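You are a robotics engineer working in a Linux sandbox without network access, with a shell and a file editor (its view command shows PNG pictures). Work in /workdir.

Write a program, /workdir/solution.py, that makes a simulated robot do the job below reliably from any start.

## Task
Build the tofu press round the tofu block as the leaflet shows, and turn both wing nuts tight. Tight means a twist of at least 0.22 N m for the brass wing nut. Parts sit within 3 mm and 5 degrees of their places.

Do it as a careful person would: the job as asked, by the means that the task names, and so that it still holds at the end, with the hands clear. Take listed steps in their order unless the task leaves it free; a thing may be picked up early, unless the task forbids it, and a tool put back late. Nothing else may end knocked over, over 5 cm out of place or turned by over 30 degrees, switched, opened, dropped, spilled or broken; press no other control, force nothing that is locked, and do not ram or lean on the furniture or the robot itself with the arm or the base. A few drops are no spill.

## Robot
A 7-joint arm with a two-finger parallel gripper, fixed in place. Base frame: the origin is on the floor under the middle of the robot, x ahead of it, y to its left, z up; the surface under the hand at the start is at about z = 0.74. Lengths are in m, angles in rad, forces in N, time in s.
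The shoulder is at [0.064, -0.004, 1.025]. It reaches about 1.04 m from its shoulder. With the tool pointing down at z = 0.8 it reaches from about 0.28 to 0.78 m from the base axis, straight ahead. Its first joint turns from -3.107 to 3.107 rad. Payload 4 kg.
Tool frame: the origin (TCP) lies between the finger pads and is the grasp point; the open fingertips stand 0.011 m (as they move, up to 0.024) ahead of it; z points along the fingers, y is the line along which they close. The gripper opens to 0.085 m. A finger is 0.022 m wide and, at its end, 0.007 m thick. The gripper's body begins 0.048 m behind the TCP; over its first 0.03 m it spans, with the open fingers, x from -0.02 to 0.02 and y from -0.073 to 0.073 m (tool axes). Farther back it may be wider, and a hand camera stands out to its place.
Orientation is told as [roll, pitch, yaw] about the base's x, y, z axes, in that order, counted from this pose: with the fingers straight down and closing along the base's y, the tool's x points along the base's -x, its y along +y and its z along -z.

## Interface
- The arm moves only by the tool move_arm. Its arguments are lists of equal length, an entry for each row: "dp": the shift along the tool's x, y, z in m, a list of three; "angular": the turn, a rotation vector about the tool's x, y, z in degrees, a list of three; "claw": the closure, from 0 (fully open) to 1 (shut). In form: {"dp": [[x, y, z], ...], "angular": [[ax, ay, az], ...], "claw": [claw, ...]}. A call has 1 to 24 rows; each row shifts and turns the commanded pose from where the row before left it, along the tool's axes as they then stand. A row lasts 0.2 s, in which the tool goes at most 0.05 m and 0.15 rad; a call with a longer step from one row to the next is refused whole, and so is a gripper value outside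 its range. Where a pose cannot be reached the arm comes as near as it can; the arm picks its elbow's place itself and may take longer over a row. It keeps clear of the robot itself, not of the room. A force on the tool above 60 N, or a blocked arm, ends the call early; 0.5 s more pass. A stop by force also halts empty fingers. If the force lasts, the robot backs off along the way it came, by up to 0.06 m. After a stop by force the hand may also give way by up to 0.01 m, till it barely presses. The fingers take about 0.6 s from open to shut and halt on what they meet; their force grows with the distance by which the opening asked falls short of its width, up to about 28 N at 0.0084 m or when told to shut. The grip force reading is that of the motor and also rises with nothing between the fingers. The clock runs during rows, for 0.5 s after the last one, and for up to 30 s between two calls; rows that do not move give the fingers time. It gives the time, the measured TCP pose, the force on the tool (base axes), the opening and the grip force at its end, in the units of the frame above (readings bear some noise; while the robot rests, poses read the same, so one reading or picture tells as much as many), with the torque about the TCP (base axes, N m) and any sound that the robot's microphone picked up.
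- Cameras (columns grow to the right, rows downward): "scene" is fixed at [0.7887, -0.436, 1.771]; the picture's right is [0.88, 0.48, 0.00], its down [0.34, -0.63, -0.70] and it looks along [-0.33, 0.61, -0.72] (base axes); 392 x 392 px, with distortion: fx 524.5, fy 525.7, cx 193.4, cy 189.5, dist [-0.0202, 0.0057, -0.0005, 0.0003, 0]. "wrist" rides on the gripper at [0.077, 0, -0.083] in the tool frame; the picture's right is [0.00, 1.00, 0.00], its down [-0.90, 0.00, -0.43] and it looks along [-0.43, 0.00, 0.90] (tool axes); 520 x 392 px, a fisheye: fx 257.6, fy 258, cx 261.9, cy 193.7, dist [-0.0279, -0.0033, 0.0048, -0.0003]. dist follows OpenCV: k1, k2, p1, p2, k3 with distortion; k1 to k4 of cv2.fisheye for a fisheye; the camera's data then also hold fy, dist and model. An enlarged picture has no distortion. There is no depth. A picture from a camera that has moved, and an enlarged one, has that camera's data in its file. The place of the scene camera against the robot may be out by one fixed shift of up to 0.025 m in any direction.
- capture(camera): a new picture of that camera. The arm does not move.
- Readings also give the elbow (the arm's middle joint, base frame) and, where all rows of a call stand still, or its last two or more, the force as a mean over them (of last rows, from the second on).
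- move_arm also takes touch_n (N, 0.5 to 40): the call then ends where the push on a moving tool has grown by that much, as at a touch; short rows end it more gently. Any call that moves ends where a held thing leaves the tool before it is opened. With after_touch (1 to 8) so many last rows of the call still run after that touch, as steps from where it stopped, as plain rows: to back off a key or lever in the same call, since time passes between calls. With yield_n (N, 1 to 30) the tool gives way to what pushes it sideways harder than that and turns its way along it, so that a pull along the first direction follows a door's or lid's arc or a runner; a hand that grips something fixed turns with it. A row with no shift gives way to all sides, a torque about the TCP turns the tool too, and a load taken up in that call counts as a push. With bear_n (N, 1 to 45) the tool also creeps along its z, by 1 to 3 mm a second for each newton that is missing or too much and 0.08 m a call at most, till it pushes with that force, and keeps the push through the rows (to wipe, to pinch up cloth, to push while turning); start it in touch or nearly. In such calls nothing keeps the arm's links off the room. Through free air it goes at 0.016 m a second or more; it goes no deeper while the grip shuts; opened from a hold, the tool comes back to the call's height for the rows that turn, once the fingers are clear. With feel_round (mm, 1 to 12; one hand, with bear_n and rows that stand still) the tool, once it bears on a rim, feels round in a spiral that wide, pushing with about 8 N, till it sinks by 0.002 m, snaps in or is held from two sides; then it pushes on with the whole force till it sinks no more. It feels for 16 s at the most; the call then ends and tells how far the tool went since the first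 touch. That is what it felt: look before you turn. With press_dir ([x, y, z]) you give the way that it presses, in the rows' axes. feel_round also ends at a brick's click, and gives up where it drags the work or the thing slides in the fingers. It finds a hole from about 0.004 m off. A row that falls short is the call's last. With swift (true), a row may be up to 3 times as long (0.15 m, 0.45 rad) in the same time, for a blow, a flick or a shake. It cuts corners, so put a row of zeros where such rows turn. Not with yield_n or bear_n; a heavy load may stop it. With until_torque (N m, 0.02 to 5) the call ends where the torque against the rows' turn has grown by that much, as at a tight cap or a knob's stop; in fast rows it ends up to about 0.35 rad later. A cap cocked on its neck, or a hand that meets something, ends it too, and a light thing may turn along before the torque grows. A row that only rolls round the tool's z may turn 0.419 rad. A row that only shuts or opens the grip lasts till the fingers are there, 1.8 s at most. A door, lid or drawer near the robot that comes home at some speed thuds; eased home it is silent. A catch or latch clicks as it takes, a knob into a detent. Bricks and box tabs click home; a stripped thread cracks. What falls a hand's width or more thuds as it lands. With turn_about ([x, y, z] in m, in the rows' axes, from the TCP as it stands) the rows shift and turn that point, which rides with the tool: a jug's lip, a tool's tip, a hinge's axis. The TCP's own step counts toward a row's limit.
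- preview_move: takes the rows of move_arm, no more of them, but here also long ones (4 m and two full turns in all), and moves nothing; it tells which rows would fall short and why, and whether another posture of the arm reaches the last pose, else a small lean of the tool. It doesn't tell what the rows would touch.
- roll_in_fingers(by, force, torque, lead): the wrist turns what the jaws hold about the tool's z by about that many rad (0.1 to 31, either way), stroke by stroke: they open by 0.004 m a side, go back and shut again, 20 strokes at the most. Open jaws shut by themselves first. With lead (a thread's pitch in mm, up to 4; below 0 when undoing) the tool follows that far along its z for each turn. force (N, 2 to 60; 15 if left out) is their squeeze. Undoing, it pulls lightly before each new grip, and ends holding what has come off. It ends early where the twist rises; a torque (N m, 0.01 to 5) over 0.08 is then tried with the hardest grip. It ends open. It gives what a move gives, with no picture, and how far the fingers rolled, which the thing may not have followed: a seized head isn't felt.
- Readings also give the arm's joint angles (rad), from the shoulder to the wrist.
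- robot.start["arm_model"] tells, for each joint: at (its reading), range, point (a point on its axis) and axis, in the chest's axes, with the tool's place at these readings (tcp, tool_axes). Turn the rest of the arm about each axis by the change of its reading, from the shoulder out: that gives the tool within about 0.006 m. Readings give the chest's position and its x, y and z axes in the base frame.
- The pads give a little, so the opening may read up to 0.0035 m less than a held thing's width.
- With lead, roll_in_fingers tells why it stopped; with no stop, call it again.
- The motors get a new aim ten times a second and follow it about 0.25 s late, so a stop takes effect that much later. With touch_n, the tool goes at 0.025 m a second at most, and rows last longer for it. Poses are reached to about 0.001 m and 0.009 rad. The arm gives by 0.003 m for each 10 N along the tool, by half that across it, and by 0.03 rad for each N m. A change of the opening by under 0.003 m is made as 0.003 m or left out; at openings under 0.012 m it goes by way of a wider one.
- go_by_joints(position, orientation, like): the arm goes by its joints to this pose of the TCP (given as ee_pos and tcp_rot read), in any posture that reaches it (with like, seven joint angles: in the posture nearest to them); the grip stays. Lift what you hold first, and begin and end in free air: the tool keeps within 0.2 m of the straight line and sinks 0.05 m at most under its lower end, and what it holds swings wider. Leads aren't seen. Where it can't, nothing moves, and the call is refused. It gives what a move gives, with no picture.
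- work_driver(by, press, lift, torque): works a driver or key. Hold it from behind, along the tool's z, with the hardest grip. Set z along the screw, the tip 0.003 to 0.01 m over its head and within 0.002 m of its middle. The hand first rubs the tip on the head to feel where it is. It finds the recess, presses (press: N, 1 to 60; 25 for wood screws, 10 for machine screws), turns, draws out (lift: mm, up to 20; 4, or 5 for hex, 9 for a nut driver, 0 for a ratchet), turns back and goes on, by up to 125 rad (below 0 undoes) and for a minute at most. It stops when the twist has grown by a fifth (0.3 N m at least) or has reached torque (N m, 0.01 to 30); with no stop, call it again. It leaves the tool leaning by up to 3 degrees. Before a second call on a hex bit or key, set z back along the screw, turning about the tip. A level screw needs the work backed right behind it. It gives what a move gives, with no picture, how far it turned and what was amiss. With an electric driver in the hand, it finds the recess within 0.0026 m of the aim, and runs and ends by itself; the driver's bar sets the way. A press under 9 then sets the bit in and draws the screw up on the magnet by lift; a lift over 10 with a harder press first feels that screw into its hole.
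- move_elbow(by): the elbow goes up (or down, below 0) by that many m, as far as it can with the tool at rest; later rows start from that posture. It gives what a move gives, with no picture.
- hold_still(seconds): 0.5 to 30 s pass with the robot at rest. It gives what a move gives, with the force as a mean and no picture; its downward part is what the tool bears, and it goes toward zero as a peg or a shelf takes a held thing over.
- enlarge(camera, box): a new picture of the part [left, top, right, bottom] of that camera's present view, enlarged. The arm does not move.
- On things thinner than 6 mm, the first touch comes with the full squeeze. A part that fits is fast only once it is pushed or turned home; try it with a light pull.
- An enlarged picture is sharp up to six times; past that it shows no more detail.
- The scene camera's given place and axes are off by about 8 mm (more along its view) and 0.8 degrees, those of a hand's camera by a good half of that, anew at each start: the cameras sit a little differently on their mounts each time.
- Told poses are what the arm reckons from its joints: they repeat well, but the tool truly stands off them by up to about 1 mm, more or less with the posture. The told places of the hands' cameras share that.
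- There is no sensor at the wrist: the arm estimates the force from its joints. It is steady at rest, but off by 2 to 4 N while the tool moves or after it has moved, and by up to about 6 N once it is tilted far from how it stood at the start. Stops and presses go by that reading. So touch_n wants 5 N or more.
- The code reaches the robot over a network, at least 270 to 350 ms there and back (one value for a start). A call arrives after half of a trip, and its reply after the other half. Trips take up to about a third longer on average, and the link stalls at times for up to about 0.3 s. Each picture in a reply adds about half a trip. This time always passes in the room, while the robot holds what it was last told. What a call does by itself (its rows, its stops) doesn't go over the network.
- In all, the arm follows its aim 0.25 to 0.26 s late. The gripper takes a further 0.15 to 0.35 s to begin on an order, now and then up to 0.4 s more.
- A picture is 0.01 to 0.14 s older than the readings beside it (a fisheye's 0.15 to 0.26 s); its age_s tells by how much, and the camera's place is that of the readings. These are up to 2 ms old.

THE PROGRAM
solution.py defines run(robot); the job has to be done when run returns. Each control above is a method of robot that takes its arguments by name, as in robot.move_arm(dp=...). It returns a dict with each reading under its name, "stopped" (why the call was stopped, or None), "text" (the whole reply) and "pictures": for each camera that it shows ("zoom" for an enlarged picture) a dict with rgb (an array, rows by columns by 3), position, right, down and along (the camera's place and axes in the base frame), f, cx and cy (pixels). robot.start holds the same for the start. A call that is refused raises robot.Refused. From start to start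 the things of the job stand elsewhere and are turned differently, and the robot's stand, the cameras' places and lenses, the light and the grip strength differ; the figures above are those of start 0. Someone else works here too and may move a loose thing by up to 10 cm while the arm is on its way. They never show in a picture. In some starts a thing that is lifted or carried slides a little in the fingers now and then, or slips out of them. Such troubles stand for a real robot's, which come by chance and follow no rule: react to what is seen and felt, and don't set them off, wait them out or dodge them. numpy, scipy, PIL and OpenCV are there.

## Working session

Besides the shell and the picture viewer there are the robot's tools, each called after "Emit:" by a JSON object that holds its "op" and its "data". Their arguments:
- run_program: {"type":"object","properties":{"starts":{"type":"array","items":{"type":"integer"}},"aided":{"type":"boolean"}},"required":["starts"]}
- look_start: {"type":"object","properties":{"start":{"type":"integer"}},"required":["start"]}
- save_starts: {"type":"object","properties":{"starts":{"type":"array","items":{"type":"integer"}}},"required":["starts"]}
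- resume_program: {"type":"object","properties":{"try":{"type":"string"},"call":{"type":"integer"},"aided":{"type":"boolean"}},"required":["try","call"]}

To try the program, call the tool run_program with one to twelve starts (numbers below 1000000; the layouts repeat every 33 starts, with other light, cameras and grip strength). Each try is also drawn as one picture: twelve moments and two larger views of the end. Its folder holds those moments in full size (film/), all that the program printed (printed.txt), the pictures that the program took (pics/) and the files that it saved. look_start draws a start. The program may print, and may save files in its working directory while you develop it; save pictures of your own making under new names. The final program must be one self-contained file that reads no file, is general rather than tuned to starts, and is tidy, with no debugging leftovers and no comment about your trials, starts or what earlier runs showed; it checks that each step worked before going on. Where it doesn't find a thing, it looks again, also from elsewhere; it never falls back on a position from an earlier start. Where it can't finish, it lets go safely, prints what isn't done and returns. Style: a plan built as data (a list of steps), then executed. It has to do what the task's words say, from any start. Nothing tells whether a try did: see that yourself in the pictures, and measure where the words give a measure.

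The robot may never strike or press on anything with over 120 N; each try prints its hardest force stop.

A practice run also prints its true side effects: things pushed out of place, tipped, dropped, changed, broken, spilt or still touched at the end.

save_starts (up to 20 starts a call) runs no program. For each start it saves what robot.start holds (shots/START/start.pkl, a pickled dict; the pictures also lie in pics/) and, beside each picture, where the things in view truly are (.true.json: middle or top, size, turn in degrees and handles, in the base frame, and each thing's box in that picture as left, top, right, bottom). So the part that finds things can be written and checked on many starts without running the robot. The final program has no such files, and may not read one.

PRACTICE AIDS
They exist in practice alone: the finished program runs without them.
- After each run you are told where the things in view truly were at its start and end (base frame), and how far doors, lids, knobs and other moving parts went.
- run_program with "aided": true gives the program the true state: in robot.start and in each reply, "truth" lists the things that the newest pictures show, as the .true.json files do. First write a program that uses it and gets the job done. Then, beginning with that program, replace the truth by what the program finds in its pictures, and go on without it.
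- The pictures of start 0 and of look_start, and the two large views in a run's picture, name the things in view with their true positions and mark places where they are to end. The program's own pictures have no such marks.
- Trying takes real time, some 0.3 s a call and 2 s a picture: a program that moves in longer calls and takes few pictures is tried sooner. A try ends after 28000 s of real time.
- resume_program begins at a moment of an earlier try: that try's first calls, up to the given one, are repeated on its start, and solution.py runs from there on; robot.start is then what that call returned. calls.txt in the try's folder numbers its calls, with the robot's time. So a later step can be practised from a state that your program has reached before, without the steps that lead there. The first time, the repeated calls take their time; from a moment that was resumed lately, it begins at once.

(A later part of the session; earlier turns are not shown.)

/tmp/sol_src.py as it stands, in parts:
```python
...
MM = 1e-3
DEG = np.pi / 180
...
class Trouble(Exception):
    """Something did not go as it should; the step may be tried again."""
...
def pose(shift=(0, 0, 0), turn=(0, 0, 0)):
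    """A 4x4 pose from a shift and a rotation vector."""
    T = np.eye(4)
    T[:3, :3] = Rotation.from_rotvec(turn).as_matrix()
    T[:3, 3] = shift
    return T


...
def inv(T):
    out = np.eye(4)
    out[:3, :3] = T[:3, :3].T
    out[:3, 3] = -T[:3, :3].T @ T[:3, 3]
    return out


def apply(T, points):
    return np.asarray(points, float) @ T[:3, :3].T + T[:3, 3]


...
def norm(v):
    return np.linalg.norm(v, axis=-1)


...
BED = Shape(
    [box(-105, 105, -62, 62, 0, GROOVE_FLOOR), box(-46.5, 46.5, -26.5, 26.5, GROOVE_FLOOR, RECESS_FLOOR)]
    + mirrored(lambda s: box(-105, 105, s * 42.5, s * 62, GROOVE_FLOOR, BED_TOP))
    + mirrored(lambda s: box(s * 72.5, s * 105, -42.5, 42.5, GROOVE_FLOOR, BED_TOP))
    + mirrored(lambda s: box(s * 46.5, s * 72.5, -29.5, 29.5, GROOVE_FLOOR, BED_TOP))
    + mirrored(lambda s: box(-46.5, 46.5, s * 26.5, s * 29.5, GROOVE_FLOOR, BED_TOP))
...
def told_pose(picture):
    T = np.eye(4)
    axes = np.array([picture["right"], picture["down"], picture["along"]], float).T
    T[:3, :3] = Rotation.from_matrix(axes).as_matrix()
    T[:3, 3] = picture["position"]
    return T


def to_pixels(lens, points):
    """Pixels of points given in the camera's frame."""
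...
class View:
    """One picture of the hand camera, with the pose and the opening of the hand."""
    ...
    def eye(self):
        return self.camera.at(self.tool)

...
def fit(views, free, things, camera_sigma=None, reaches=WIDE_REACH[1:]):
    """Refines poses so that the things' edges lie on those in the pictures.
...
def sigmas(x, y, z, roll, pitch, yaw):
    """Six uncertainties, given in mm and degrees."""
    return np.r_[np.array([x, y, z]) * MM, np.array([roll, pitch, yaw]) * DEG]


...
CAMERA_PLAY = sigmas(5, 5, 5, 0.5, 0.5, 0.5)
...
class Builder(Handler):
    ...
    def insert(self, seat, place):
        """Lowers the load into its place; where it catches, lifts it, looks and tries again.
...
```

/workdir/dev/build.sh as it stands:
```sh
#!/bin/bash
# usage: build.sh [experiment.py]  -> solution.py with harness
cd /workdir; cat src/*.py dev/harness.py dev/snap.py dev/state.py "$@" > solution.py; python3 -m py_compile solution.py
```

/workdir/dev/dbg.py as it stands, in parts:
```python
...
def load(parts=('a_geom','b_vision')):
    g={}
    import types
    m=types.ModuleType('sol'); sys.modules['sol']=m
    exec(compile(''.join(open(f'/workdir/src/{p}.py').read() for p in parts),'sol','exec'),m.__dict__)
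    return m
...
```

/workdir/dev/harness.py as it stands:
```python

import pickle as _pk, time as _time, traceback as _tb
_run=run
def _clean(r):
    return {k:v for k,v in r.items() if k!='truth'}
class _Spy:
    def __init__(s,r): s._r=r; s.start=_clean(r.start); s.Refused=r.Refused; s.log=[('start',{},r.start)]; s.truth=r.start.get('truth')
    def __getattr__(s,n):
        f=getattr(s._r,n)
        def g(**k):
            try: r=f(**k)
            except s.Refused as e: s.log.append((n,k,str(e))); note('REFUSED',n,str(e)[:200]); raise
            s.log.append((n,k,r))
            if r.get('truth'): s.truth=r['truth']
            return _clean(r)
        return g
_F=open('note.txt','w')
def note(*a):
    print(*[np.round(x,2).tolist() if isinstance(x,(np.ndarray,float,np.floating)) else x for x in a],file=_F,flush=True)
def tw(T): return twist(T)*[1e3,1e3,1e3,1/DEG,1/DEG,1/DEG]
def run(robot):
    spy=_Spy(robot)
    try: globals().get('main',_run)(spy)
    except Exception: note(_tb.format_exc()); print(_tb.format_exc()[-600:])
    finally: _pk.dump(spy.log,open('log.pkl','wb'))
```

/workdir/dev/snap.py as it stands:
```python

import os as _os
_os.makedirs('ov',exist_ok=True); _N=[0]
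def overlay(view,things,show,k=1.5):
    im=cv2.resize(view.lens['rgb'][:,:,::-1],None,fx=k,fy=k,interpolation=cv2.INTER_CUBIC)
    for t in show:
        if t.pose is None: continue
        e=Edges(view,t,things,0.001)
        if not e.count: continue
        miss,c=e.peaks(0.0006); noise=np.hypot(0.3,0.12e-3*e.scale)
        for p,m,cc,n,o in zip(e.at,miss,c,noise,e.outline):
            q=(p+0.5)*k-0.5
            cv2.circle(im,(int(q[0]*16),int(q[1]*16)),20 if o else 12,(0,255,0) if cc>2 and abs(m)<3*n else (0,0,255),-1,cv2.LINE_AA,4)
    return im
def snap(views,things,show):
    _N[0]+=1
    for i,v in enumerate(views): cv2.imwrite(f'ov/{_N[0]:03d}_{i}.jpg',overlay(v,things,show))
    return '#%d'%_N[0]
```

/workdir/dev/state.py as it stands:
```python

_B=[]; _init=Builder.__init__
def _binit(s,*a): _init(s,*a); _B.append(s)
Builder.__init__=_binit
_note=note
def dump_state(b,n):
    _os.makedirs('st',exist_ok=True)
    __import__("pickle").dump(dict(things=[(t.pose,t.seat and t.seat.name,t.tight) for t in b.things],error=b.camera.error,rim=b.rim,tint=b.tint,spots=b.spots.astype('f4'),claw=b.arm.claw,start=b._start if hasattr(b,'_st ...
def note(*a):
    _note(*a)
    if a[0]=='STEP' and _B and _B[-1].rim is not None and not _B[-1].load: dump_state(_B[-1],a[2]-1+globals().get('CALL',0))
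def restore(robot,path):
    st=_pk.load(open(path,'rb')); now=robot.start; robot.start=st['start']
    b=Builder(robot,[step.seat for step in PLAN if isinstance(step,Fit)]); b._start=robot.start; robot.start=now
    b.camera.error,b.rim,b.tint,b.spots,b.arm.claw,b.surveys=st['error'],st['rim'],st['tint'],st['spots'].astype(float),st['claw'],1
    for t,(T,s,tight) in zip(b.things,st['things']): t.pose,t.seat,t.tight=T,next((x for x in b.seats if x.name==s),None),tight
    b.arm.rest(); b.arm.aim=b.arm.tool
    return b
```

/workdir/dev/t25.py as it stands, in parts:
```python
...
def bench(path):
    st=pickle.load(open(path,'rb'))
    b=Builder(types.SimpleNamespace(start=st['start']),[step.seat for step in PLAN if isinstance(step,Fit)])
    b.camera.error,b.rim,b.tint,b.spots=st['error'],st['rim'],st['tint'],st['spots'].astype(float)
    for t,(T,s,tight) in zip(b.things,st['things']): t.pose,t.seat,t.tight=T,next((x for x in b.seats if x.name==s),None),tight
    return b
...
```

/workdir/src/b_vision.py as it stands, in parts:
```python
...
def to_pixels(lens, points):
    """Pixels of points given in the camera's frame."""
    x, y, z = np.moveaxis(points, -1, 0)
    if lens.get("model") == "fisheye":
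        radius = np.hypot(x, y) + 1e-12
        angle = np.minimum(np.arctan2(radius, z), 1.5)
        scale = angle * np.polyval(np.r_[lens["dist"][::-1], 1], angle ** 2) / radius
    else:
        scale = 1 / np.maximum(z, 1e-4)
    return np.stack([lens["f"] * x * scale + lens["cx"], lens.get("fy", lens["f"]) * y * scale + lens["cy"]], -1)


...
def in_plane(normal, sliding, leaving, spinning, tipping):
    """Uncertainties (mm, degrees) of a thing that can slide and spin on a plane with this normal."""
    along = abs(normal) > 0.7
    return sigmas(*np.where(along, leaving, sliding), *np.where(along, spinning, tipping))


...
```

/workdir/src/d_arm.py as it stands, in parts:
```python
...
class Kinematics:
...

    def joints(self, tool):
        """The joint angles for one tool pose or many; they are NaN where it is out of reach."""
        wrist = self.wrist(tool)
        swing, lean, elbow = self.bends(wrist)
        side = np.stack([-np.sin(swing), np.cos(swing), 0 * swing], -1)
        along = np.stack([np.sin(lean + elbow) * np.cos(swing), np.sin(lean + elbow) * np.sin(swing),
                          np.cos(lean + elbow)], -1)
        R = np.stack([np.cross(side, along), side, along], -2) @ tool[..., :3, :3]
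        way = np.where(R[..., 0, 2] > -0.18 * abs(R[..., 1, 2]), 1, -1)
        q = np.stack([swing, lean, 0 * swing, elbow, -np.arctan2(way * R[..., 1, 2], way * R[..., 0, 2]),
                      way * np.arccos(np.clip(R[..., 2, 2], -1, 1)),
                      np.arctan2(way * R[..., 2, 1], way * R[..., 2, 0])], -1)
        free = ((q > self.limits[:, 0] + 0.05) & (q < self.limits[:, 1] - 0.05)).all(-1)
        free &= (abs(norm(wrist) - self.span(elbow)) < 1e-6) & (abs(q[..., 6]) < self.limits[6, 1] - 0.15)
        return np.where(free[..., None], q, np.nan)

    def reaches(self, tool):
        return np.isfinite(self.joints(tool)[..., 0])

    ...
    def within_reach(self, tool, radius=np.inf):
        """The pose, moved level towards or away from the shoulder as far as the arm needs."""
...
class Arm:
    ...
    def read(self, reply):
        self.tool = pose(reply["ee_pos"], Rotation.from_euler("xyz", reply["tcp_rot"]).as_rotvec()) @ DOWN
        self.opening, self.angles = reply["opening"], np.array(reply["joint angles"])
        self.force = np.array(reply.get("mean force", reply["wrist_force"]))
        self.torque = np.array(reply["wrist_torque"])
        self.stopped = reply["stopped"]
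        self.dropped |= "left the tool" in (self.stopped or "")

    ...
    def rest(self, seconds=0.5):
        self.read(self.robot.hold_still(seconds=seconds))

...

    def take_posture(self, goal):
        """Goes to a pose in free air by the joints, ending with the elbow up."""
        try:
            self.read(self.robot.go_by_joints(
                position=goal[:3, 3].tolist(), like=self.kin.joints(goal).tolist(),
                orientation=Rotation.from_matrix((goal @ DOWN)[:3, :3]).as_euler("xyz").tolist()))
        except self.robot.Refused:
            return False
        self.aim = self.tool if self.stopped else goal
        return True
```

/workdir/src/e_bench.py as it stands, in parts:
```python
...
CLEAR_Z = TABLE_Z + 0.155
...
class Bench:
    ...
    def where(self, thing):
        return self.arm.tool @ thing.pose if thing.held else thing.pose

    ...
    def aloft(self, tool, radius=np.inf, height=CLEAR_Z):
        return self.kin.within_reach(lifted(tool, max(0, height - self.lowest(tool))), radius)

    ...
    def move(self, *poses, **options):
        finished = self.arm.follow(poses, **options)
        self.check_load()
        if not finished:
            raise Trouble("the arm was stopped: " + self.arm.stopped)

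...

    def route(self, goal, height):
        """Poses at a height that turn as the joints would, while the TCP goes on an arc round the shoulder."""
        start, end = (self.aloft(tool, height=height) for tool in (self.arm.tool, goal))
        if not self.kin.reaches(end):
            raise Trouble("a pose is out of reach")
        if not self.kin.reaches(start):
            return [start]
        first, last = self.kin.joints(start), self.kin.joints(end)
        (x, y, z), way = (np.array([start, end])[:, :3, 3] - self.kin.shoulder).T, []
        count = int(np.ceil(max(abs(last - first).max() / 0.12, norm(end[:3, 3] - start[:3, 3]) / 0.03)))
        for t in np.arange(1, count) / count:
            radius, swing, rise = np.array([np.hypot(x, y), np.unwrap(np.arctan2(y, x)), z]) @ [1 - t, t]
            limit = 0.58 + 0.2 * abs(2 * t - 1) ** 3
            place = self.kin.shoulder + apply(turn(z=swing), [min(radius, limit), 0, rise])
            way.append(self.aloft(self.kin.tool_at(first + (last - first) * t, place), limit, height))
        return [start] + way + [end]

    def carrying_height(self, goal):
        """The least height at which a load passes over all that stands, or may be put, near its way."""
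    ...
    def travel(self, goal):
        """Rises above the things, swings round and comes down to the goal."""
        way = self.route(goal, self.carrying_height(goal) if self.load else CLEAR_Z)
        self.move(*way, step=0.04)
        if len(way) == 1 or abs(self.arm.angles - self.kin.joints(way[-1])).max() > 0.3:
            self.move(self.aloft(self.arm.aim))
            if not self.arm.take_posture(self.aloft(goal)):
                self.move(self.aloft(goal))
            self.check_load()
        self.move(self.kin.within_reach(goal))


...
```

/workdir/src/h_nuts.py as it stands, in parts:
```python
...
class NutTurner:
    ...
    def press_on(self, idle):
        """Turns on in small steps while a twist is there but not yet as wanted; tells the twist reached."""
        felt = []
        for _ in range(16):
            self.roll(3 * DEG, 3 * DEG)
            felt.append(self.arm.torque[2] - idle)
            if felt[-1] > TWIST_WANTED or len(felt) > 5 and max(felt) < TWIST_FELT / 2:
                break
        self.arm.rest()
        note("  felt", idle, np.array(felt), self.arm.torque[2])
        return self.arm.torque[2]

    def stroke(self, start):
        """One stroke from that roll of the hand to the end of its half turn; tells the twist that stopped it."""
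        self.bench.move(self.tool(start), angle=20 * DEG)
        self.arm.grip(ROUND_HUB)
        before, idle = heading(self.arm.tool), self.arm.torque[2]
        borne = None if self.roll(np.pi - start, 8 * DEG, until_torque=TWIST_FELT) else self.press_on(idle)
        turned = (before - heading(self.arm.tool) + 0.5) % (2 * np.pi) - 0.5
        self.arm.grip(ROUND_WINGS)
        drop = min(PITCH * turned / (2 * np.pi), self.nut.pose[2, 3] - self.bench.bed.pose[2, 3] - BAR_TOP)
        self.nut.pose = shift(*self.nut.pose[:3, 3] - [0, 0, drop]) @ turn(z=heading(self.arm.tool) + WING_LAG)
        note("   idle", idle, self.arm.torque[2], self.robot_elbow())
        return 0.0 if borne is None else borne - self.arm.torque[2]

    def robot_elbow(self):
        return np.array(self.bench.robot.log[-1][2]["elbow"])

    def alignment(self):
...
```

```bash
cd /workdir && grep -v -E "cand|sighting|confirm|review|seated|idle|stroke" runs/034_start6/note.txt | cut -c1-260 | head -90; cat dev/t25.py | head -30
```

```text
STEP fitting the first wing nut 2
 move wing nut False 11.16 9.0 [329.46, 325.88, 748.57, 65.48, -74.83, -74.77] [350.0, 320.0, 740.0, 0.0, 0.0, 180.0] [-0.0, 15.41, 26.1, 100.84, -100.84, 41.77]
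  measure #1 wing nut 0.94 [-0.63, 0.03, 0.37, 0.04, -0.18, -0.02]
  grip wing nut 46.0 None [-2.07, -1.98, 1.26]
  measure #2 wing nut 0.81 [0.25, -0.5, 1.82, 0.62, -0.03, -0.03]
  measure #3 wing nut 0.84 [0.05, 0.61, 0.19, 1.94, -0.03, -0.11]
  measure #4 wing nut 0.83 [0.0, 0.0, 0.24, -0.18, -0.02, -0.07]
  measure #5 wing nut 0.8 [-0.42, 0.13, -0.03, -0.07, -0.01, -0.56]
 move wing nut True 0.07 9.0 [350.6, 319.72, 739.97, 0.02, -0.11, 179.44] [481.11, -6.45, 863.19, -0.04, 0.02, 95.51] [-0.0, -0.0, 23.54, -127.28, 127.28, 0.0]
  measure #6 wing nut 1.0 [-0.23, 0.06, -0.06, -0.03, 0.0, 0.47]
  grip wing nut 45.6 None [0.57, -0.18, -0.51]
  measure #7 wing nut 0.94 [0.3, -1.37, -0.15, -0.0, -0.0, -0.01]
  measure #8 wing nut 0.92 [0.03, -0.31, 0.5, 0.02, 0.02, -0.0]
  bed #9 [0.17, -0.13, 0.31, -0.02, 0.04, -0.26] [0.82, 0.83] [0.08, -0.04, -0.14, -0.41, 0.08, -0.12] [0.99, 0.16]
  bed #10 [-0.13, -0.89, -0.03, 0.01, 0.01, 0.45] [0.63, 0.63] [-0.03, 0.4, -0.28, 0.01, 0.03, -0.0] [1.0, 0.13]
  at entry [-0.1, 0.37, 11.53, -0.09, 0.03, 0.16] 0.7
  lower stopped stopped in row 4: the force on the tool changed by as much as was asked; the commanded pose now lies on the row's line, as far along as the tool got [-0.2, -2.1, 0.1] [-0.24, 0.1, -6.33, -0.03, 0.09, -0.16]
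  feel [2.5, 1.3, -5.3] [-1.41, -1.43, 5.18] z of: [4.189, -4.014]
the tool went since the first touch: [0.0025, 0.0015, -0.0054]
chest position: [-0.0, 0.0002, 1.0248]
chest axes: [[1.0, 0.0, 0.0], [0.0, 1.0, 0.0], [0.0, 0.0, 1.0]]
stopped in row 2: it sank and bears again, or is held from two sides; the commanded pose is now the measured one
  bed #11 [0.32, -0.01, -0.05, -0.0, -0.0, -0.11] [0.87, 0.76] [0.01, -0.54, 0.29, -0.66, 0.0, -0.0] [1.0, 0.13]
  down 6.33 [1.26, -3.0, 2.06, -0.63, -0.04, 0.26] [-1.41, -1.43, 5.18]
STEP tightening the first wing nut 73
  nut #13 0.84 [0.24, -0.53, 0.08, 0.0, 0.01, 0.44] 124.4
  felt -0.04 [0.03, 0.45, 0.12, 0.48, 0.8] 0.5
  nut #14 0.79 [0.29, -0.55, -1.26, -0.0, 0.01, 7.07] 116.65
STEP fitting the second wing nut 153
 move wing nut False 17.56 9.0 [319.0, 88.38, 749.72, 62.62, 78.8, 78.77] [350.0, 248.0, 749.0, 0.0, 127.28, 127.28] [-0.0, 13.94, 18.65, 69.28, -69.28, 69.28]
  measure #15 wing nut 0.91 [0.47, -0.08, 1.4, 0.03, -2.13, -0.01]
  grip wing nut 46.0 None [-2.32, -0.77, 0.25]
  measure #16 wing nut 0.9 [0.35, -0.37, 0.46, 0.52, -0.06, -0.04]
  measure #17 wing nut 0.92 [0.21, -0.05, 0.02, -0.16, -0.04, -0.01]
  measure #18 wing nut 0.88 [0.02, 0.01, 0.02, -0.09, -0.04, -0.01]
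  measure #19 wing nut 0.79 [-2.7, -0.98, -1.89, 0.29, -0.31, 11.77]
 move wing nut False 10.41 9.0 [352.69, 246.18, 748.02, -12.82, -121.52, -120.91] [350.0, 260.0, 740.0, 0.0, 0.0, 90.0] [-0.0, 15.41, 26.1, 100.84, -100.84, 41.77]
  measure #20 wing nut 0.82 [0.12, 0.51, 0.56, 1.15, -0.87, 2.99]
  grip wing nut 46.0 None [-1.42, 0.66, -0.95]
  measure #21 wing nut 0.93 [-0.19, -1.03, 1.27, 1.22, 2.69, 11.16]
TROUBLE a pose is out of reach 184
  found wing nut 1.41 [355.04, 250.11, 748.58, -90.91, -11.9, 33.56]
STEP fitting the second wing nut 216
 move wing nut False 10.37 9.0 [355.02, 250.11, 748.59, -90.9, -11.93, 33.6] [350.0, 260.0, 740.0, -0.0, -0.0, -90.0] [0.0, -15.41, 26.1, -100.84, -100.84, -41.77]
  measure #23 wing nut 0.85 [0.54, -0.72, 0.81, -2.01, 0.45, 1.23]
  grip wing nut 46.0 None [-0.66, -0.66, 1.41]
  measure #24 wing nut 0.82 [0.03, 1.12, 0.6, -0.34, -2.18, 13.28]
TROUBLE a pose is out of reach 227
  found wing nut 1.48 [349.16, 254.64, 754.03, 30.98, -138.42, -86.95]
STEP fitting the second wing nut 259
 move wing nut False 10.87 9.0 [349.21, 254.59, 754.11, 30.98, -138.42, -86.94] [620.0, -120.0, 740.0, 0.0, 0.0, 90.0] [-0.0, 15.41, 26.1, 100.84, -100.84, 41.77]
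  measure #26 wing nut 0.85 [-0.68, -0.74, 0.95, 2.12, -0.36, 0.76]
  grip wing nut 46.0 None [-2.02, 0.88, 0.89]
  measure #27 wing nut 0.96 [0.42, 4.76, 3.09, 25.54, -0.18, -0.27]
  measure #28 wing nut 0.93 [0.05, -1.36, 0.11, -3.9, -0.04, -0.04]
  measure #29 wing nut 0.94 [0.0, 0.11, 0.26, -0.32, -0.02, -0.03]
  measure #30 wing nut 0.8 [-1.16, 7.41, -0.02, 0.02, 0.01, 1.03]
 move wing nut True 0.1 9.0 [613.9, -120.97, 739.98, 0.01, 0.02, 91.03] [464.33, 167.83, 863.53, 0.1, 0.16, 125.35] [-0.0, -0.0, 23.54, -127.28, 127.28, 0.0]
  measure #31 wing nut 0.87 [-0.18, -0.55, -0.03, -0.09, 0.01, -0.75]
  grip wing nut 45.6 None [-0.24, -1.15, 1.6]
  measure #32 wing nut 0.92 [0.34, -1.31, -0.11, -0.44, 0.0, -0.02]
  measure #33 wing nut 0.98 [0.09, -2.12, -8.02, -0.13, -0.0, -0.01]
  bed #34 [0.15, 1.19, 0.12, 0.14, 0.06, 0.38] [0.63, 0.43] [0.03, 0.61, -0.69, 0.75, 0.01, -0.0] [1.0, 0.14]
  bed #35 [-0.07, 0.32, -0.11, -0.0, 0.0, -0.01] [0.65, 0.4] [0.03, 0.12, -0.21, -0.01, -0.01, 0.01] [1.0, 0.14]
  at entry [-0.27, 0.36, 12.41, -0.19, -0.12, -0.14] 0.7
  lower stopped stopped in row 5: the force on the tool changed by as much as was asked; the commanded pose now lies on the row's line, as far along as the tool got [-1.75, -1.47, 9.67] [-0.13, 0.76, -5.4, 0.12, 0.13, 0.14]
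  feel [-1.3, 3.0, -5.5] [0.36, -0.97, 5.52] z of: [4.363, -3.84]
the tool went since the first touch: [-0.0013, 0.0026, -0.0056]
chest position: [-0.0, 0.0002, 1.0248]
chest axes: [[1.0, 0.0, 0.0], [0.0, 1.0, 0.0], [0.0, 0.0, 1.0]]
stopped in row 2: it sank and bears again, or is held from two sides; the commanded pose is now the measured one
  bed #36 [0.08, 0.01, 0.01, -0.0, 0.0, 0.19] [0.62, 0.38] [-0.01, -0.2, 0.11, 0.19, -0.02, 0.04] [0.99, 0.14]
  down 5.4 [2.34, -1.19, 0.72, -0.11, -0.03, -0.36] [0.36, -0.97, 5.52]
STEP tightening the second wing nut 326
  nut #38 0.84 [0.14, 0.2, 1.1, 0.0, 0.0, 0.19] 124.55
  felt -0.04 [0.16, -0.03, 0.14, 0.55, 0.95] 0.62
  nut #39 0.89 [0.07, -0.29, -0.45, -0.0, -0.0, 8.49] 117.53
STEP checking the finished press 404
"""offline: plan from a saved state"""
import sys; sys.path.insert(0,'/workdir/dev')
from data import *
import time
def bench(path):
    st=pickle.load(open(path,'rb'))
    b=Builder(types.SimpleNamespace(start=st['start']),[step.seat for step in PLAN if isinstance(step,Fit)])
    b.camera.error,b.rim,b.tint,b.spots=st['error'],st['rim'],st['tint'],st['spots'].astype(float)
    for t,(T,s,tight) in zip(b.things,st['things']): t.pose,t.seat,t.tight=T,next((x for x in b.seats if x.name==s),None),tight
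    return b
def lean(T): return round(float(np.degrees(np.arctan2(T[2,0],-T[2,2])))),round(float(np.degrees(np.arcsin(T[2,1]))))
if __name__=='__main__':
  for n in (558,594,697,826,978,1008):
    b=bench(f'/workdir/runs/032_start6/st/{n}.pkl')
    for part in b.loose(WING_NUT):
        t0=time.time(); m=Planner(b,part).first_move([b.bed.pose@p for p in FIRST_NUT.places],.012)
        print(n,part.pose[:3,3]*1e3,'up',part.pose[2,:3],m and (round(m.cost,1),m.final,m.room,lean(part.pose@m.approach),lean(m.to@m.grip.tool),m.to[:3,3]*1e3,m.to[2,:3]),round(time.time()-t0,1))
        if m:
            b.arm.tool=lifted(part.pose@m.approach,.035); b.arm.opening=.046; T=part.pose; part.pose=inv(m.approach); part.held=True; b.load=part
            g=lifted(m.to@m.grip.tool,.03); h=b.carrying_height(g); w=np.array(b.route(g,h)); q=b.kin.joints(w)
            print('     h',round((h-TABLE_Z)*1e3),len(w),'min inside',inside(b.rim,w[:,:3,3]).min().round(3),'nan',np.isnan(q[:,0]).sum(),'max dq',np.nanmax(abs(np.diff(q,axis=0)),0))
            part.pose=T; part.held=False; b.load=None
```

```bash
cd /workdir && python3 - <<'EOF'
import re
def sub(f,a,b):
    s=open(f).read(); assert s.count(a)==1,(f,a,s.count(a)); open(f,'w').write(s.replace(a,b))
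sub('src/d_arm.py','''    def joints(self, tool):
        """The joint angles for one tool pose or many; they are NaN where it is out of reach."""''','''    def joints(self, tool, like=None):
        """The joint angles for one tool pose or many, with the wrist bent as in `like`; NaN where out of reach."""''')
sub('src/d_arm.py','''        way = np.where(R[..., 0, 2] > -0.18 * abs(R[..., 1, 2]), 1, -1)
''','''        sideways = -0.18 * np.sign(R[..., 1, 2]) if like is None else like[4]
        way = np.where(R[..., 0, 2] * np.cos(sideways) > R[..., 1, 2] * np.sin(sideways), 1, -1)
''')
sub('src/d_arm.py','''    def take_posture(self, goal):
        """Goes to a pose in free air by the joints, ending with the elbow up."""
        try:
            self.read(self.robot.go_by_joints(
                position=goal[:3, 3].tolist(), like=self.kin.joints(goal).tolist(),''','''    def take_posture(self, goal, joints):
        """Goes to a pose in free air by the joints, ending near the given ones."""
        try:
            self.read(self.robot.go_by_joints(
                position=goal[:3, 3].tolist(), like=joints.tolist(),''')
sub('src/e_bench.py','''    def route(self, goal, height):
        """Poses at a height that turn as the joints would, while the TCP goes on an arc round the shoulder."""
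        start, end = (self.aloft(tool, height=height) for tool in (self.arm.tool, goal))
        if not self.kin.reaches(end):
            raise Trouble("a pose is out of reach")
        if not self.kin.reaches(start):
            return [start]
        first, last = self.kin.joints(start), self.kin.joints(end)
''','''    def posture(self, goal, height):
        """The joint angles at a height over a goal, from which the arm can go straight down to it."""
        above, below = self.aloft(goal, height=height), self.kin.joints(self.kin.within_reach(goal))
        for joints in (self.kin.joints(above, np.nan_to_num(below)), self.kin.joints(above), below):
            if np.isfinite(joints[0]):
                return joints
        raise Trouble("a pose is out of reach")

    def route(self, goal, height):
        """Poses at a height that turn as the joints would, while the TCP goes on an arc round the shoulder."""
        start, end = (self.aloft(tool, height=height) for tool in (self.arm.tool, goal))
        first, last = self.kin.joints(start, self.arm.angles), self.posture(goal, height)
        if np.isnan(first[0]):
            first = self.arm.angles * [1, 1, 0, 1, 1, 1, 1]
''')
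sub('src/e_bench.py','''        way = self.route(goal, self.carrying_height(goal) if self.load else CLEAR_Z)
        self.move(*way, step=0.04)
        if len(way) == 1 or abs(self.arm.angles - self.kin.joints(way[-1])).max() > 0.3:
            self.move(self.aloft(self.arm.aim))
            if not self.arm.take_posture(self.aloft(goal)):
''','''        height = self.carrying_height(goal) if self.load else CLEAR_Z
        self.move(*self.route(goal, height), step=0.04)
        if abs(self.arm.angles - self.posture(goal, height)).max() > 0.3:
            note("  posture", self.arm.angles, self.posture(goal, height))
            self.move(self.aloft(self.arm.aim))
            if not self.arm.take_posture(self.aloft(goal), self.posture(goal, CLEAR_Z)):
''')
EOF
grep -n "take_posture\|len(way) == 1" src/*.py; python3 - <<'EOF'
import pickle,numpy as np
log=pickle.load(open('/workdir/runs/034_start6/log.pkl','rb'))
for i,(n,k,r) in enumerate(log):
    if n=='hold_still': print(i,r['text'][:900]); print()
    if n=='go_by_joints': print(i,n,log[i-1][2]['joint angles'],r['joint angles'] if not isinstance(r,str) else r)
EOF
```

```text
src/d_arm.py:138:    def take_posture(self, goal, joints):
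src/e_bench.py:147:            if not self.arm.take_posture(self.aloft(goal), self.posture(goal, CLEAR_Z)):
1 clock: 1185.5
ee_pos: [0.4471, 0.1347, 0.9412]
tcp_rot: [-0.318, -0.064, 0.024]
wrist_force: [-2.5, -1.6, -0.5]
mean force: [-2.57, -1.66, -0.53]
wrist_torque: [0.4, -0.29, 0.22]
opening: 0.0852
gripper_force: 0.1
joint angles: [0.553, 0.419, -0.01, 1.74, 0.344, 1.119, 2.421]
elbow: [0.209, 0.0851, 1.4091]
chest position: [-0.0, 0.0002, 1.0248]
chest axes: [[1.0, 0.0, 0.0], [0.0, 1.0, 0.0], [0.0, 0.0, 1.0]]

14 go_by_joints [-0.176, 0.457, -0.579, 2.269, -1.234, 0.534, 2.363] [0.255, 0.384, -0.023, 2.283, -1.353, 0.771, 2.461]
26 go_by_joints [1.484, 0.581, 0.998, 1.789, -0.557, 1.08, 1.274] [0.812, 0.436, -0.023, 1.759, 0.009, 0.948, 0.723]
37 go_by_joints [0.291, 0.396, 0.424, 1.775, -0.185, 1.016, 0.297] [-0.014, 0.382, 0.014, 1.766, -0.01, 0.995, 0.129]
56 go_by_joints [0.206, 0.613, 0.459, 1.452, -0.421, 1.435, -1.766] [-0.054, 0.588, 0.021, 1.44, -0.211, 1.372, -1.96]
63 go_by_joints [-0.667, 0.368, -0.84, 1.916, 0.11, 0.827, 0.862] [-0.04, 0.255, -0.019, 1.934, -0.274, 0.857, 1.236]
69 go_by_joints [0.309, 0.442, -0.351, 1.738, 0.48, 1.166, 2.285] [0.536, 0.419, -0.035, 1.742, 0.356, 1.122, 2.407]
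76 go_by_joints [0.232, 0.403, 0.346, 1.785, -0.161, 0.981, 1.581] [-0.03, 0.396, -0.016, 1.773, 0.009, 0.974, 1.415]
149 clock: 1542.5
ee_pos: [0.4816, -0.006, 0.889]
tcp_rot: [0.002, 0.0, -2.553]
wrist_force: [-0.4, -0.1, 0.1]
mean force: [-0.32, 0.31, -0.12]
wrist_torque: [0.24, -0.12, 0.5]
opening: 0.0228
gripper_force: 17.9
joint angles: [-0.785, 1.11, -1.599, 1.805, 1.117, 1.492, -0.419]
elbow: [0.3161, -0.2732, 1.2179]
chest position: [-0.0, 0.0002, 1.0248]
chest axes: [[1.0, 0.0, 0.0], [0.0, 1.0, 0.0], [0.0, 0.0, 1.0]]

156 go_by_joints [-0.688, 0.833, -1.679, 2.152, 0.881, 1.262, -1.175] [0.279, 0.161, -0.045, 2.176, 0.014, 0.808, -0.103]
166 go_by_joints [0.468, 0.374, -0.353, 1.869, 0.15, 0.922, 0.681] [0.707, 0.349, -0.033, 1.88, 0.005, 0.911, 0.826]
195 go_by_joints [0.96, 0.445, 0.908, 1.773, -0.59, 1.372, -1.965] [0.333, 0.351, 0.016, 1.751, -0.304, 1.218, -2.293]
205 go_by_joints [-0.072, 0.079, -0.738, 1.96, -0.052, 0.899, 0.415] [0.492, 0.044, -0.14, 1.976, -0.119, 0.902, 0.48]
212 go_by_joints [0.75, 0.344, -0.593, 1.74, 0.466, 1.335, 2.182] [1.199, 0.283, -0.002, 1.759, 0.309, 1.262, 2.36]
219 go_by_joints [1.48, 0.712, 0.442, 1.649, 0.372, 1.307, 0.82] [1.194, 0.689, -0.017, 1.632, 0.586, 1.429, 0.595]
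238 go_by_joints [0.923, 0.429, 0.845, 1.773, -0.569, 1.353, -1.99] [0.342, 0.351, 0.028, 1.751, -0.311, 1.22, -2.288]
248 go_by_joints [-0.047, 0.08, -0.721, 1.957, -0.045, 0.901, 0.407] [0.538, 0.044, -0.099, 1.972, -0.115, 0.908, 0.473]
255 go_by_joints [0.848, 0.321, -0.461, 1.745, 0.429, 1.311, 2.22] [1.19, 0.283, -0.007, 1.759, 0.305, 1.258, 2.36]
262 go_by_joints [1.477, 0.738, 0.456, 1.602, 0.33, 1.354, 0.805] [1.185, 0.71, -0.021, 1.588, 0.555, 1.468, 0.569]
273 go_by_joints [-0.717, 0.49, -0.476, 2.124, 0.278, -0.178, 0.084] [-0.394, 0.44, -0.049, 2.131, 0.916, -0.288, -0.625]
285 go_by_joints [-0.483, 0.782, -0.538, 1.23, 0.396, 1.23, -0.031] [-0.216, 0.714, 0.003, 1.248, -0.002, 1.176, 0.236]
309 go_by_joints [0.183, 0.611, 0.422, 1.445, -0.405, 1.428, -1.787] [-0.052, 0.593, 0.026, 1.433, -0.213, 1.374, -1.962]
316 go_by_joints [-0.672, 0.379, -0.845, 1.909, 0.113, 0.829, 0.862] [-0.047, 0.26, -0.021, 1.927, -0.278, 0.86, 1.246]
322 go_by_joints [0.307, 0.445, -0.349, 1.733, 0.482, 1.168, 2.285] [0.545, 0.421, -0.016, 1.737, 0.347, 1.124, 2.419]
400 clock: 2141.1
ee_pos: [0.4639, 0.1706, 0.8891]
tcp_rot: [0.002, 0.002, -2.075]
wrist_force: [1.1, 0.9, 2.7]
mean force: [1.43, 0.64, 2.89]
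wrist_torque: [-0.26, 0.05, 0.62]
opening: 0.0236
gripper_force: 19.0
joint angles: [-0.344, 1.162, -1.632, 1.751, 1.161, 1.555, -0.349]
elbow: [0.417, -0.1412, 1.197]
chest position: [-0.0, 0.0002, 1.0248]
chest axes: [[1.0, 0.0, 0.0], [0.0, 1.0, 0.0], [0.0, 0.0, 1.0]]

408 go_by_joints [-0.632, 0.819, -1.087, 1.358, 0.419, 1.506, -2.517] [-0.098, 0.574, -0.007, 1.377, -0.188, 1.454, -1.965]
418 go_by_joints [-0.74, 0.311, -0.934, 1.785, 0.065, 1.012, 0.864] [-0.016, 0.188, -0.005, 1.806, -0.246, 1.04, 1.175]
425 go_by_joints [0.33, 0.367, -0.407, 1.67, 0.438, 1.321, 2.276] [0.627, 0.333, 0.002, 1.684, 0.309, 1.269, 2.41]
```

```bash
cd /workdir && python3 - <<'EOF'
def sub(f,a,b):
    s=open(f).read(); assert s.count(a)==1,(f,a,s.count(a)); open(f,'w').write(s.replace(a,b))
sub('src/d_arm.py','def joints(self, tool, like=None):','def joints(self, tool, like=(0, 0, 0, 0, 0, 0.15, 0)):')
sub('src/d_arm.py','''        sideways = -0.18 * np.sign(R[..., 1, 2]) if like is None else like[4]
        way = np.where(R[..., 0, 2] * np.cos(sideways) > R[..., 1, 2] * np.sin(sideways), 1, -1)
''','''        likeness = R[..., :2, 2] @ [np.cos(like[4]), -np.sin(like[4])] + 2 * (1 - R[..., 2, 2] ** 2) * np.sin(like[5])
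        way = np.where(likeness > 0, 1, -1)
''')
sub('src/h_nuts.py','''        self.arm.rest()
        note("  felt", idle, np.array(felt), self.arm.torque[2])
        return self.arm.torque[2]
''','''        note("  felt", idle, np.array(felt), self.arm.torque[2])
        return self.steady_torque()

    def steady_torque(self):
        """The torque about the upright on the resting hand, as a mean of several readings."""
        readings = []
        for _ in range(5):
            self.arm.rest()
            readings.append(self.arm.torque[2])
        note("  steady", np.array(readings))
        return np.mean(readings)
''')
sub('src/h_nuts.py','''        note("   idle", idle, self.arm.torque[2], self.robot_elbow())
        return 0.0 if borne is None else borne - self.arm.torque[2]

    def robot_elbow(self):
        return np.array(self.bench.robot.log[-1][2]["elbow"])
''','''        return 0.0 if borne is None else borne - self.steady_torque()
''')
EOF
cat > dev/t27.py <<'EOF'
"""per-view offsets of the static bed"""
import sys; sys.path.insert(0,'/workdir/dev')
from t25 import *
run=sys.argv[1]
sts=sorted(glob.glob(f'/workdir/runs/{run}/st/*.pkl'),key=lambda f:int(f.split('/')[-1][:-4])); print([s.split('/')[-1] for s in sts])
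log=pickle.load(open(f'/workdir/runs/{run}/log.pkl','rb'))
b=bench(sts[0]); n0=int(sts[0].split('/')[-1][:-4])
print('survey error',tw(b.camera.error),tw(b.bed.pose))
V=[];op=.085
for i,(n,k,r) in enumerate(log[:n0]):
    if isinstance(r,str): continue
    op=r.get('opening',op); p=r.get('pictures') or {}
    if n in('enlarge','capture'): V.append((n,View(p.get('zoom') or p['wrist'],b.camera,op)))
P=b.bed.pose
for e in (b.camera.error,pose(np.array([1.9,.3,3.2])*MM,np.array([.34,.1,.06])*DEG)):
  b.camera.error=e; b.bed.pose=P
  fit([v for n,v in V],{b.bed:sigmas(2,2,.1,.03,.03,1)},b.things); P=b.bed.pose; print(tw(e),tw(P))
  for n,v in V:
    b.bed.pose=P
    f=fit([v],{b.bed:sigmas(2,2,2,.01,.01,1)},b.things)[b.bed]
    d=inv(v.eye)[:3,:3]@(b.bed.middle-apply(P,BED.middle))
    print(n,round(norm(v.eye[:3,3]-P[:3,3]),2),np.round(f,2),'cam xyz',d*1e3,'world',(b.bed.pose-P)[:3,3]*1e3,np.round(fit.bloom,2))
EOF
python3 dev/t27.py 032_start6
```

```text
['44.pkl', '100.pkl', '150.pkl', '212.pkl', '261.pkl', '308.pkl', '355.pkl', '405.pkl', '455.pkl', '505.pkl', '558.pkl', '594.pkl', '643.pkl', '670.pkl', '697.pkl', '826.pkl', '978.pkl', '1008.pkl']
survey error [ 1.72 -1.33  2.79  0.04  0.16  0.06] [472.88  80.66 739.69  -0.15   0.12 -84.41]
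[ 1.72 -1.33  2.79  0.04  0.16  0.06] [472.79  80.65 739.67  -0.15   0.11 -84.43]
capture 0.74 [0.75 0.3 ] cam xyz [-0.78  0.28  0.01] world [ 0.67 -0.49  0.02] [0.16]
capture 0.64 [0.69 1.26] cam xyz [ 0.54  0.76 -1.26] world [-0.12  0.83  1.32] [0.23]
capture 0.56 [0.82 1.36] cam xyz [-0.26 -0.61  1.65] world [ 0.19 -0.49 -1.7 ] [0.47]
capture 0.52 [0.86 1.09] cam xyz [0.19 0.07 2.43] world [-0.27  0.23 -2.41] [0.59]
capture 0.55 [0.88 1.31] cam xyz [-0.34  0.35  1.21] world [-0.04  0.57 -1.17] [0.51]
capture 0.64 [0.71 1.6 ] cam xyz [ 0.36  0.17 -0.91] world [-0.23 -0.28  0.93] [0.27]
capture 0.44 [0.87 1.59] cam xyz [-0.69 -0.18  0.22] world [ 0.62 -0.42 -0.06] [-0.01]
enlarge 0.44 [0.87 1.46] cam xyz [ 0.42  0.7  -0.07] world [-0.17  0.76  0.26] [0.08]
capture 0.32 [0.78 1.62] cam xyz [-0.46 -1.05  0.9 ] world [ 0.03 -0.47 -1.38] [0.13]
enlarge 0.32 [0.89 1.51] cam xyz [ 0.2  -0.11  0.9 ] world [-0.45  0.35 -0.73] [-0.02]
capture 0.32 [0.75 1.51] cam xyz [ 0.15  0.06 -1.73] world [ 0.85 -0.11  1.5 ] [-0.22]
enlarge 0.32 [0.66 1.32] cam xyz [ 0.13  0.14 -0.41] world [ 0.06 -0.03  0.44] [0.]
capture 0.3 [0.8  1.41] cam xyz [-0.77 -0.43 -2.71] world [-0.19  1.22  2.56] [-0.12]
enlarge 0.3 [0.91 1.37] cam xyz [-0.03 -0.03  0.08] world [-0.02  0.02 -0.09] [0.55]
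capture 0.36 [0.82 1.6 ] cam xyz [-0.22 -0.78 -1.32] world [-1.13  0.69  0.8 ] [0.36]
[1.9  0.3  3.2  0.34 0.1  0.06] [472.67  80.86 739.51  -0.16   0.06 -84.4 ]
capture 0.74 [0.79 0.3 ] cam xyz [-1.71 -0.92  1.16] world [ 0.28 -1.87 -1.24] [0.03]
capture 0.64 [0.7  1.23] cam xyz [-0.08 -0.58  0.16] world [-0.23 -0.53 -0.21] [0.2]
capture 0.56 [0.82 1.34] cam xyz [-0.75 -1.82  2.27] world [ 0.51 -1.7  -2.42] [0.44]
capture 0.52 [0.85 1.1 ] cam xyz [-0.17 -1.09  2.44] world [ 0.4  -0.8  -2.53] [0.59]
capture 0.56 [0.88 1.32] cam xyz [-0.53 -0.92  0.8 ] world [ 0.95 -0.31 -0.88] [0.54]
capture 0.64 [0.7 1.6] cam xyz [ 0.24 -0.73 -2.32] world [ 0.74 -0.61  2.25] [0.32]
capture 0.44 [0.87 1.6 ] cam xyz [-1.09 -0.87  0.88] world [ 1.05 -0.99 -0.8 ] [0.02]
enlarge 0.44 [0.88 1.47] cam xyz [ 0.07 -0.1   0.56] world [ 0.18  0.11 -0.53] [0.34]
capture 0.32 [0.79 1.62] cam xyz [-0.64 -0.94  1.07] world [ 0.17 -0.3  -1.52] [0.12]
enlarge 0.32 [0.9  1.51] cam xyz [-0.01 -0.02  0.95] world [-0.25  0.45 -0.8 ] [0.09]
capture 0.32 [0.74 1.51] cam xyz [ 0.2  -0.1  -1.41] world [ 0.76 -0.23  1.18] [-0.22]
enlarge 0.32 [0.64 1.32] cam xyz [ 0.31  0.02 -0.06] world [-0.12 -0.24  0.15] [0.08]
capture 0.3 [0.81 1.41] cam xyz [-0.51  0.13 -2.25] world [-0.29  0.53  2.23] [-0.09]
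enlarge 0.3 [0.89 1.38] cam xyz [0.02 0.13 0.69] world [-0.12 -0.24 -0.65] [0.71]
capture 0.36 [0.83 1.6 ] cam xyz [-0.48 -0.76 -0.96] world [-1.13  0.3   0.6 ] [0.35]
```

```bash
cd /workdir && cat > dev/t28.py <<'EOF'
"""registers enlarged pictures on the wide ones taken from the same pose"""
import sys; sys.path.insert(0,'/workdir/dev')
from data import *
for run in sys.argv[1:]:
    log=pickle.load(open(f'/workdir/runs/{run}/log.pkl','rb')); last=None; rows=[]
    for n,k,r in log:
        if isinstance(r,str): continue
        p=r.get('pictures') or {}
        if n=='capture': last=p.get('wrist')
        elif n=='enlarge' and last is not None:
            z=p['zoom']; h,w=z['rgb'].shape[:2]
            u,v=np.meshgrid(np.arange(w),np.arange(h))
            d=np.stack([(u-z['cx'])/z['f'],(v-z['cy'])/z.get('fy',z['f']),np.ones_like(u)],-1)@(inv(told_pose(last))@told_pose(z))[:3,:3].T
            px=to_pixels(last,d).astype('f4')
            g=lambda im:cv2.cvtColor(im,cv2.COLOR_RGB2GRAY).astype('f4')
            A=g(last['rgb']); Z=cv2.GaussianBlur(g(z['rgb']),(0,0),z['f']/last['f']*.6)
            def res(x):
                q=px+x[:2]+(px-px[h//2,w//2])*x[2]
                W=cv2.remap(A,q[...,0].astype('f4'),q[...,1].astype('f4'),cv2.INTER_CUBIC)
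                D=(W-Z*x[3]); D=D-cv2.GaussianBlur(D,(0,0),10)
                return D[20:-20:2,20:-20:2].ravel().astype(float)
            x=np.array([0,0,0,1.])
            for _ in range(6):
                r0=res(x); J=np.stack([(res(x+e)-res(x-e))/2/e.sum() for e in np.diag([.2,.2,.002,.01])],1)
                x-=np.linalg.lstsq(J,r0,rcond=None)[0]
            rows.append(np.r_[px[h//2,w//2],x[:2],x[2]*100,z['f']/last['f'],z['cx'],z['cy'],w,h])
            if len(rows)>=12: break
        elif n!='enlarge': last=None
    print(run,{k:v for k,v in last.items() if k in('f','fy','cx','cy','dist')}); print(np.array(rows))
EOF
python3 dev/t28.py 032_start6 031_start4 030_start3
```

```text
032_start6 {'f': 257.6, 'cx': 261.9, 'cy': 193.7, 'fy': 258.0, 'dist': array([-0.03, -0.  ,  0.  , -0.  ])}
[[263.77 157.88  -0.4   -0.33   0.35   3.48 253.5  385.5  520.   520.  ]
 [248.68 141.19  -0.39  -0.46   0.06   2.21 289.7  378.   520.   520.  ]
 [243.74 147.08  -0.33  -0.4    0.     2.29 302.1  367.9  520.   520.  ]
 [259.34 154.82  -0.44  -0.36  -0.01   1.99 265.2  338.   520.   520.  ]
 [268.79 151.32  -0.61  -0.45  -0.18   2.74 240.9  377.1  520.   520.  ]
 [263.31 156.19  -0.5   -0.64  -0.29   3.04 255.7  374.7  520.   520.  ]
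 [262.07 158.34  -0.34  -0.36  -0.04   3.4  259.4  380.9  520.   520.  ]
 [259.17 163.34  -0.42  -0.43  -0.22   3.23 268.9  358.4  520.   520.  ]
 [263.31 156.18  -0.87  -0.4   -0.25   3.04 255.7  374.7  520.   520.  ]
 [244.62 151.55  -0.56  -0.58  -0.06   2.6  305.5  370.8  520.   520.  ]
 [258.38 159.03  -0.52  -0.56   0.14   2.56 269.1  349.4  520.   520.  ]
 [269.02 148.69  -0.49  -0.37   0.18   2.55 241.7  375.7  520.   520.  ]]
031_start4 {'f': 257.6, 'cx': 261.9, 'cy': 193.7, 'fy': 258.0, 'dist': array([-0.03, -0.  ,  0.  , -0.  ])}
[[276.85 155.14  -0.55  -0.41  -0.09   2.17 227.2  344.4  520.   520.  ]
 [252.3  158.15  -0.37  -0.51   0.1    3.42 293.1  382.4  520.   520.  ]
 [247.32 152.04  -0.41  -0.33   0.12   2.68 299.5  372.7  520.   520.  ]
 [258.68 153.53  -0.52  -0.33   0.11   2.   266.5  340.9  520.   520.  ]
 [275.44 142.39  -0.43  -0.42   0.07   2.22 229.5  375.4  520.   520.  ]
 [248.37 155.7   -0.51  -0.51   0.14   3.01 301.   375.1  520.   520.  ]
 [248.36 153.96  -0.51  -0.41   0.06   3.   300.9  380.2  520.   520.  ]
 [258.59 162.3   -0.68  -0.51   0.13   3.26 270.9  362.6  520.   520.  ]
 [265.02 156.26  -0.55  -0.59   0.15   3.26 249.8  382.8  520.   520.  ]
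 [246.01 156.23  -0.61  -0.46   0.09   3.01 308.2  373.5  520.   520.  ]
 [247.77 155.12  -0.56  -0.64   0.14   2.98 302.6  376.   520.   520.  ]
 [258.57 162.31  -0.45  -0.38   0.07   3.26 270.9  362.6  520.   520.  ]]
030_start3 {'f': 257.6, 'cx': 261.9, 'cy': 193.7, 'fy': 258.0, 'dist': array([-0.03, -0.  ,  0.  , -0.  ])}
[[262.09 152.76  -0.38  -0.49   0.11   1.91 259.6  338.8  520.   520.  ]
 [274.85 141.81  -0.43  -0.33   0.1    2.23 230.7  377.2  520.   520.  ]
 [254.52 155.07  -0.64  -0.42   0.     3.3  284.6  388.5  520.   520.  ]
 [270.01 146.54  -0.59  -0.42   0.12   2.32 240.9  370.8  520.   520.  ]
 [274.42 151.02  -0.48  -0.61  -0.03   2.68 226.1  375.4  520.   520.  ]
 [265.55 161.3   -0.34  -0.15  -0.04   3.3  247.8  367.5  520.   520.  ]
 [261.5  153.05  -0.29   0.24   0.8    3.15 261.3  388.7  520.   520.  ]
 [272.56 150.93  -0.34   0.15  -0.     3.26 224.9  400.7  520.   520.  ]
 [261.44 154.26  -0.44  -0.29  -0.02   3.15 261.5  385.1  520.   520.  ]
 [265.01 160.51  -0.34  -0.57   0.45   3.17 250.   365.8  520.   520.  ]
 [272.31 150.47  -0.52  -0.19   0.31   2.95 229.   388.6  520.   520.  ]
 [272.83 152.19  -0.79  -0.54   0.09   2.97 227.1  384.5  520.   520.  ]]
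```

```bash
cd /workdir && python3 - <<'EOF'
def sub(f,a,b):
    s=open(f).read(); assert s.count(a)==1,(f,a,s.count(a)); open(f,'w').write(s.replace(a,b))
sub('src/b_vision.py','''    """Pixels of points given in the camera's frame."""
    x, y, z = np.moveaxis(points, -1, 0)
    if lens.get("model") == "fisheye":
''','''    """Pixels of points given in the camera's frame. The fisheye's centre counts from a pixel's corner."""
    x, y, z = np.moveaxis(points, -1, 0)
    centre = np.array([lens["cx"], lens["cy"]])
    if lens.get("model") == "fisheye":
        centre = centre - 0.5
''')
sub('src/b_vision.py','''    return np.stack([lens["f"] * x * scale + lens["cx"], lens.get("fy", lens["f"]) * y * scale + lens["cy"]], -1)''',
'''    return centre + np.stack([lens["f"] * x * scale, lens.get("fy", lens["f"]) * y * scale], -1)''')
EOF
cat > dev/t29.py <<'EOF'
"""calibration from the survey's views, and from all later zoomed views of the bed"""
import sys; sys.path.insert(0,'/workdir/dev')
from t25 import *
for run in sys.argv[1:]:
  sts=sorted(glob.glob(f'/workdir/runs/{run}/st/*.pkl'),key=lambda f:int(f.split('/')[-1][:-4]))
  log=pickle.load(open(f'/workdir/runs/{run}/log.pkl','rb'))
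  b=bench(sts[0]); n0=int(sts[0].split('/')[-1][:-4])
  print(run,'survey error',tw(b.camera.error),tw(b.bed.pose))
  V=[];op=.085
  for i,(n,k,r) in enumerate(log[:n0]):
    if isinstance(r,str): continue
    op=r.get('opening',op); p=r.get('pictures') or {}
    if n in('enlarge','capture'): V.append((n,View(p.get('zoom') or p['wrist'],b.camera,op)))
  P=[t.pose for t in b.things]; e0=b.camera.error
  parts=[t for t in b.things if t.pose is not None and (t.kind.grips or t is b.bed)]
  for name,views,ts in (('all/bed',[v for n,v in V],[b.bed]),('zoom/bed',[v for n,v in V if n=='enlarge'],[b.bed]),('wide/bed',[v for n,v in V if n!='enlarge'],[b.bed]),('all/all',[v for n,v in V],parts)):
    b.camera.error=e0
    for t,T in zip(b.things,P): t.pose=T
    for _ in range(3): f=fit(views,{t:(sigmas(2,2,.1,.03,.03,1) if t is b.bed else in_plane(t.pose[2, :3], 3, 0.2, 3, 0.1)) for t in ts},b.things,CAMERA_PLAY)
    print('  ',name,tw(b.camera.error),tw(b.bed.pose),np.round(f[b.bed],2))
EOF
python3 dev/t29.py 032_start6 031_start4 030_start3 029_start35; python3 dev/t26.py
```

```text
032_start6 survey error [ 1.72 -1.33  2.79  0.04  0.16  0.06] [472.88  80.66 739.69  -0.15   0.12 -84.41]
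   all/bed [ 2.32 -0.22  2.92  0.28  0.01  0.07] [472.76  80.66 739.59  -0.19   0.02 -84.45] [ 0.79 20.3 ]
   zoom/bed [ 2.74 -0.27  2.76  0.27 -0.08  0.2 ] [472.87  80.56 739.61  -0.21   0.03 -84.62] [0.82 5.67]
   wide/bed [ 1.97 -0.64  3.16  0.21  0.07  0.02] [472.55  80.68 739.57  -0.13   0.08 -84.45] [ 0.78 14.67]
   all/all [ 2.28 -0.3   3.06  0.26  0.02  0.08] [472.73  80.71 739.58  -0.19   0.03 -84.45] [ 0.79 20.31]
['/workdir/runs/034_start6/st/559.pkl', '/workdir/runs/034_start6/st/630.pkl', '/workdir/runs/034_start6/st/710.pkl', '/workdir/runs/034_start6/st/773.pkl', '/workdir/runs/034_start6/st/816.pkl', '/workdir/runs/034_start6/st/883.pkl', '/workdir/runs/034_start6/st/961.pkl']
survey error [ 1.72 -1.33  2.79  0.04  0.16  0.06]
14
bed [ 2.37  0.67  3.21  0.41 -0.04  0.35] [472.5   81.07 740.02   0.02  -0.03 -84.51] {'press bed': np.float64(0.75)}
bed z free [ 2.39  0.69  3.19  0.41 -0.05  0.37] [472.5   81.07 740.08   0.02  -0.03 -84.53] {'press bed': np.float64(0.75)}
all [ 1.62 -0.06  3.13  0.31  0.12 -0.  ] [472.52  80.98 739.93   0.03  -0.03 -84.15] {'press bed': np.float64(0.77), 'tofu': 0.0, 'drain board': 0.0, 'cross bar': np.float64(0.93), 'lid': np.float64(0.73), 'long board': np.float64(0.83), 'short board': np.float64(0.93), 'wing nut': np.float64(0.81)}
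[('press bed', array([0., 0., 0., 0., 0., 0.])), ('tofu', array([ 0.64,  0.39, 30.94,  0.02,  0.02, -0.33])), ('drain board', array([-0.19,  0.05, 18.05, -0.01,  0.02, -0.2 ])), ('cross bar', array([  0.92,   0.98, 103.98,  -0.17,   0.05, 179.79])), ('lid', array([  1.09,   0.24,  73.57,   0.03,   0.03, 180.01])), ('long board', array([  0.54, -36.18,  14.11,  -0.05,   0.11, 180.01])), ('long board', array([ 0.05, 35.78, 13.99, -0.04, -0.03, -0.05])), ('short board', array([-53.32,   0.01,  21.73,   0.02,   0.06,  90.14])), ('short board', array([ 54.24,  -0.65,  22.09,  -0.08,  -0.05, -89.89])), ('wing nut', array([ -88.2 ,    0.24,  117.93,   -0.03,   -0.02, -178.22])), ('wing nut', array([ 87.72,   0.28, 117.93,   0.03,   0.02, 155.01]))]Traceback (most recent call last):
  File "/workdir/dev/t29.py", line 7, in <module>
    b=bench(sts[0]); n0=int(sts[0].split('/')[-1][:-4])
            ~~~^^^
IndexError: list index out of range
```

```bash
cd /workdir && dev/build.sh
```

```text
(no output)
```

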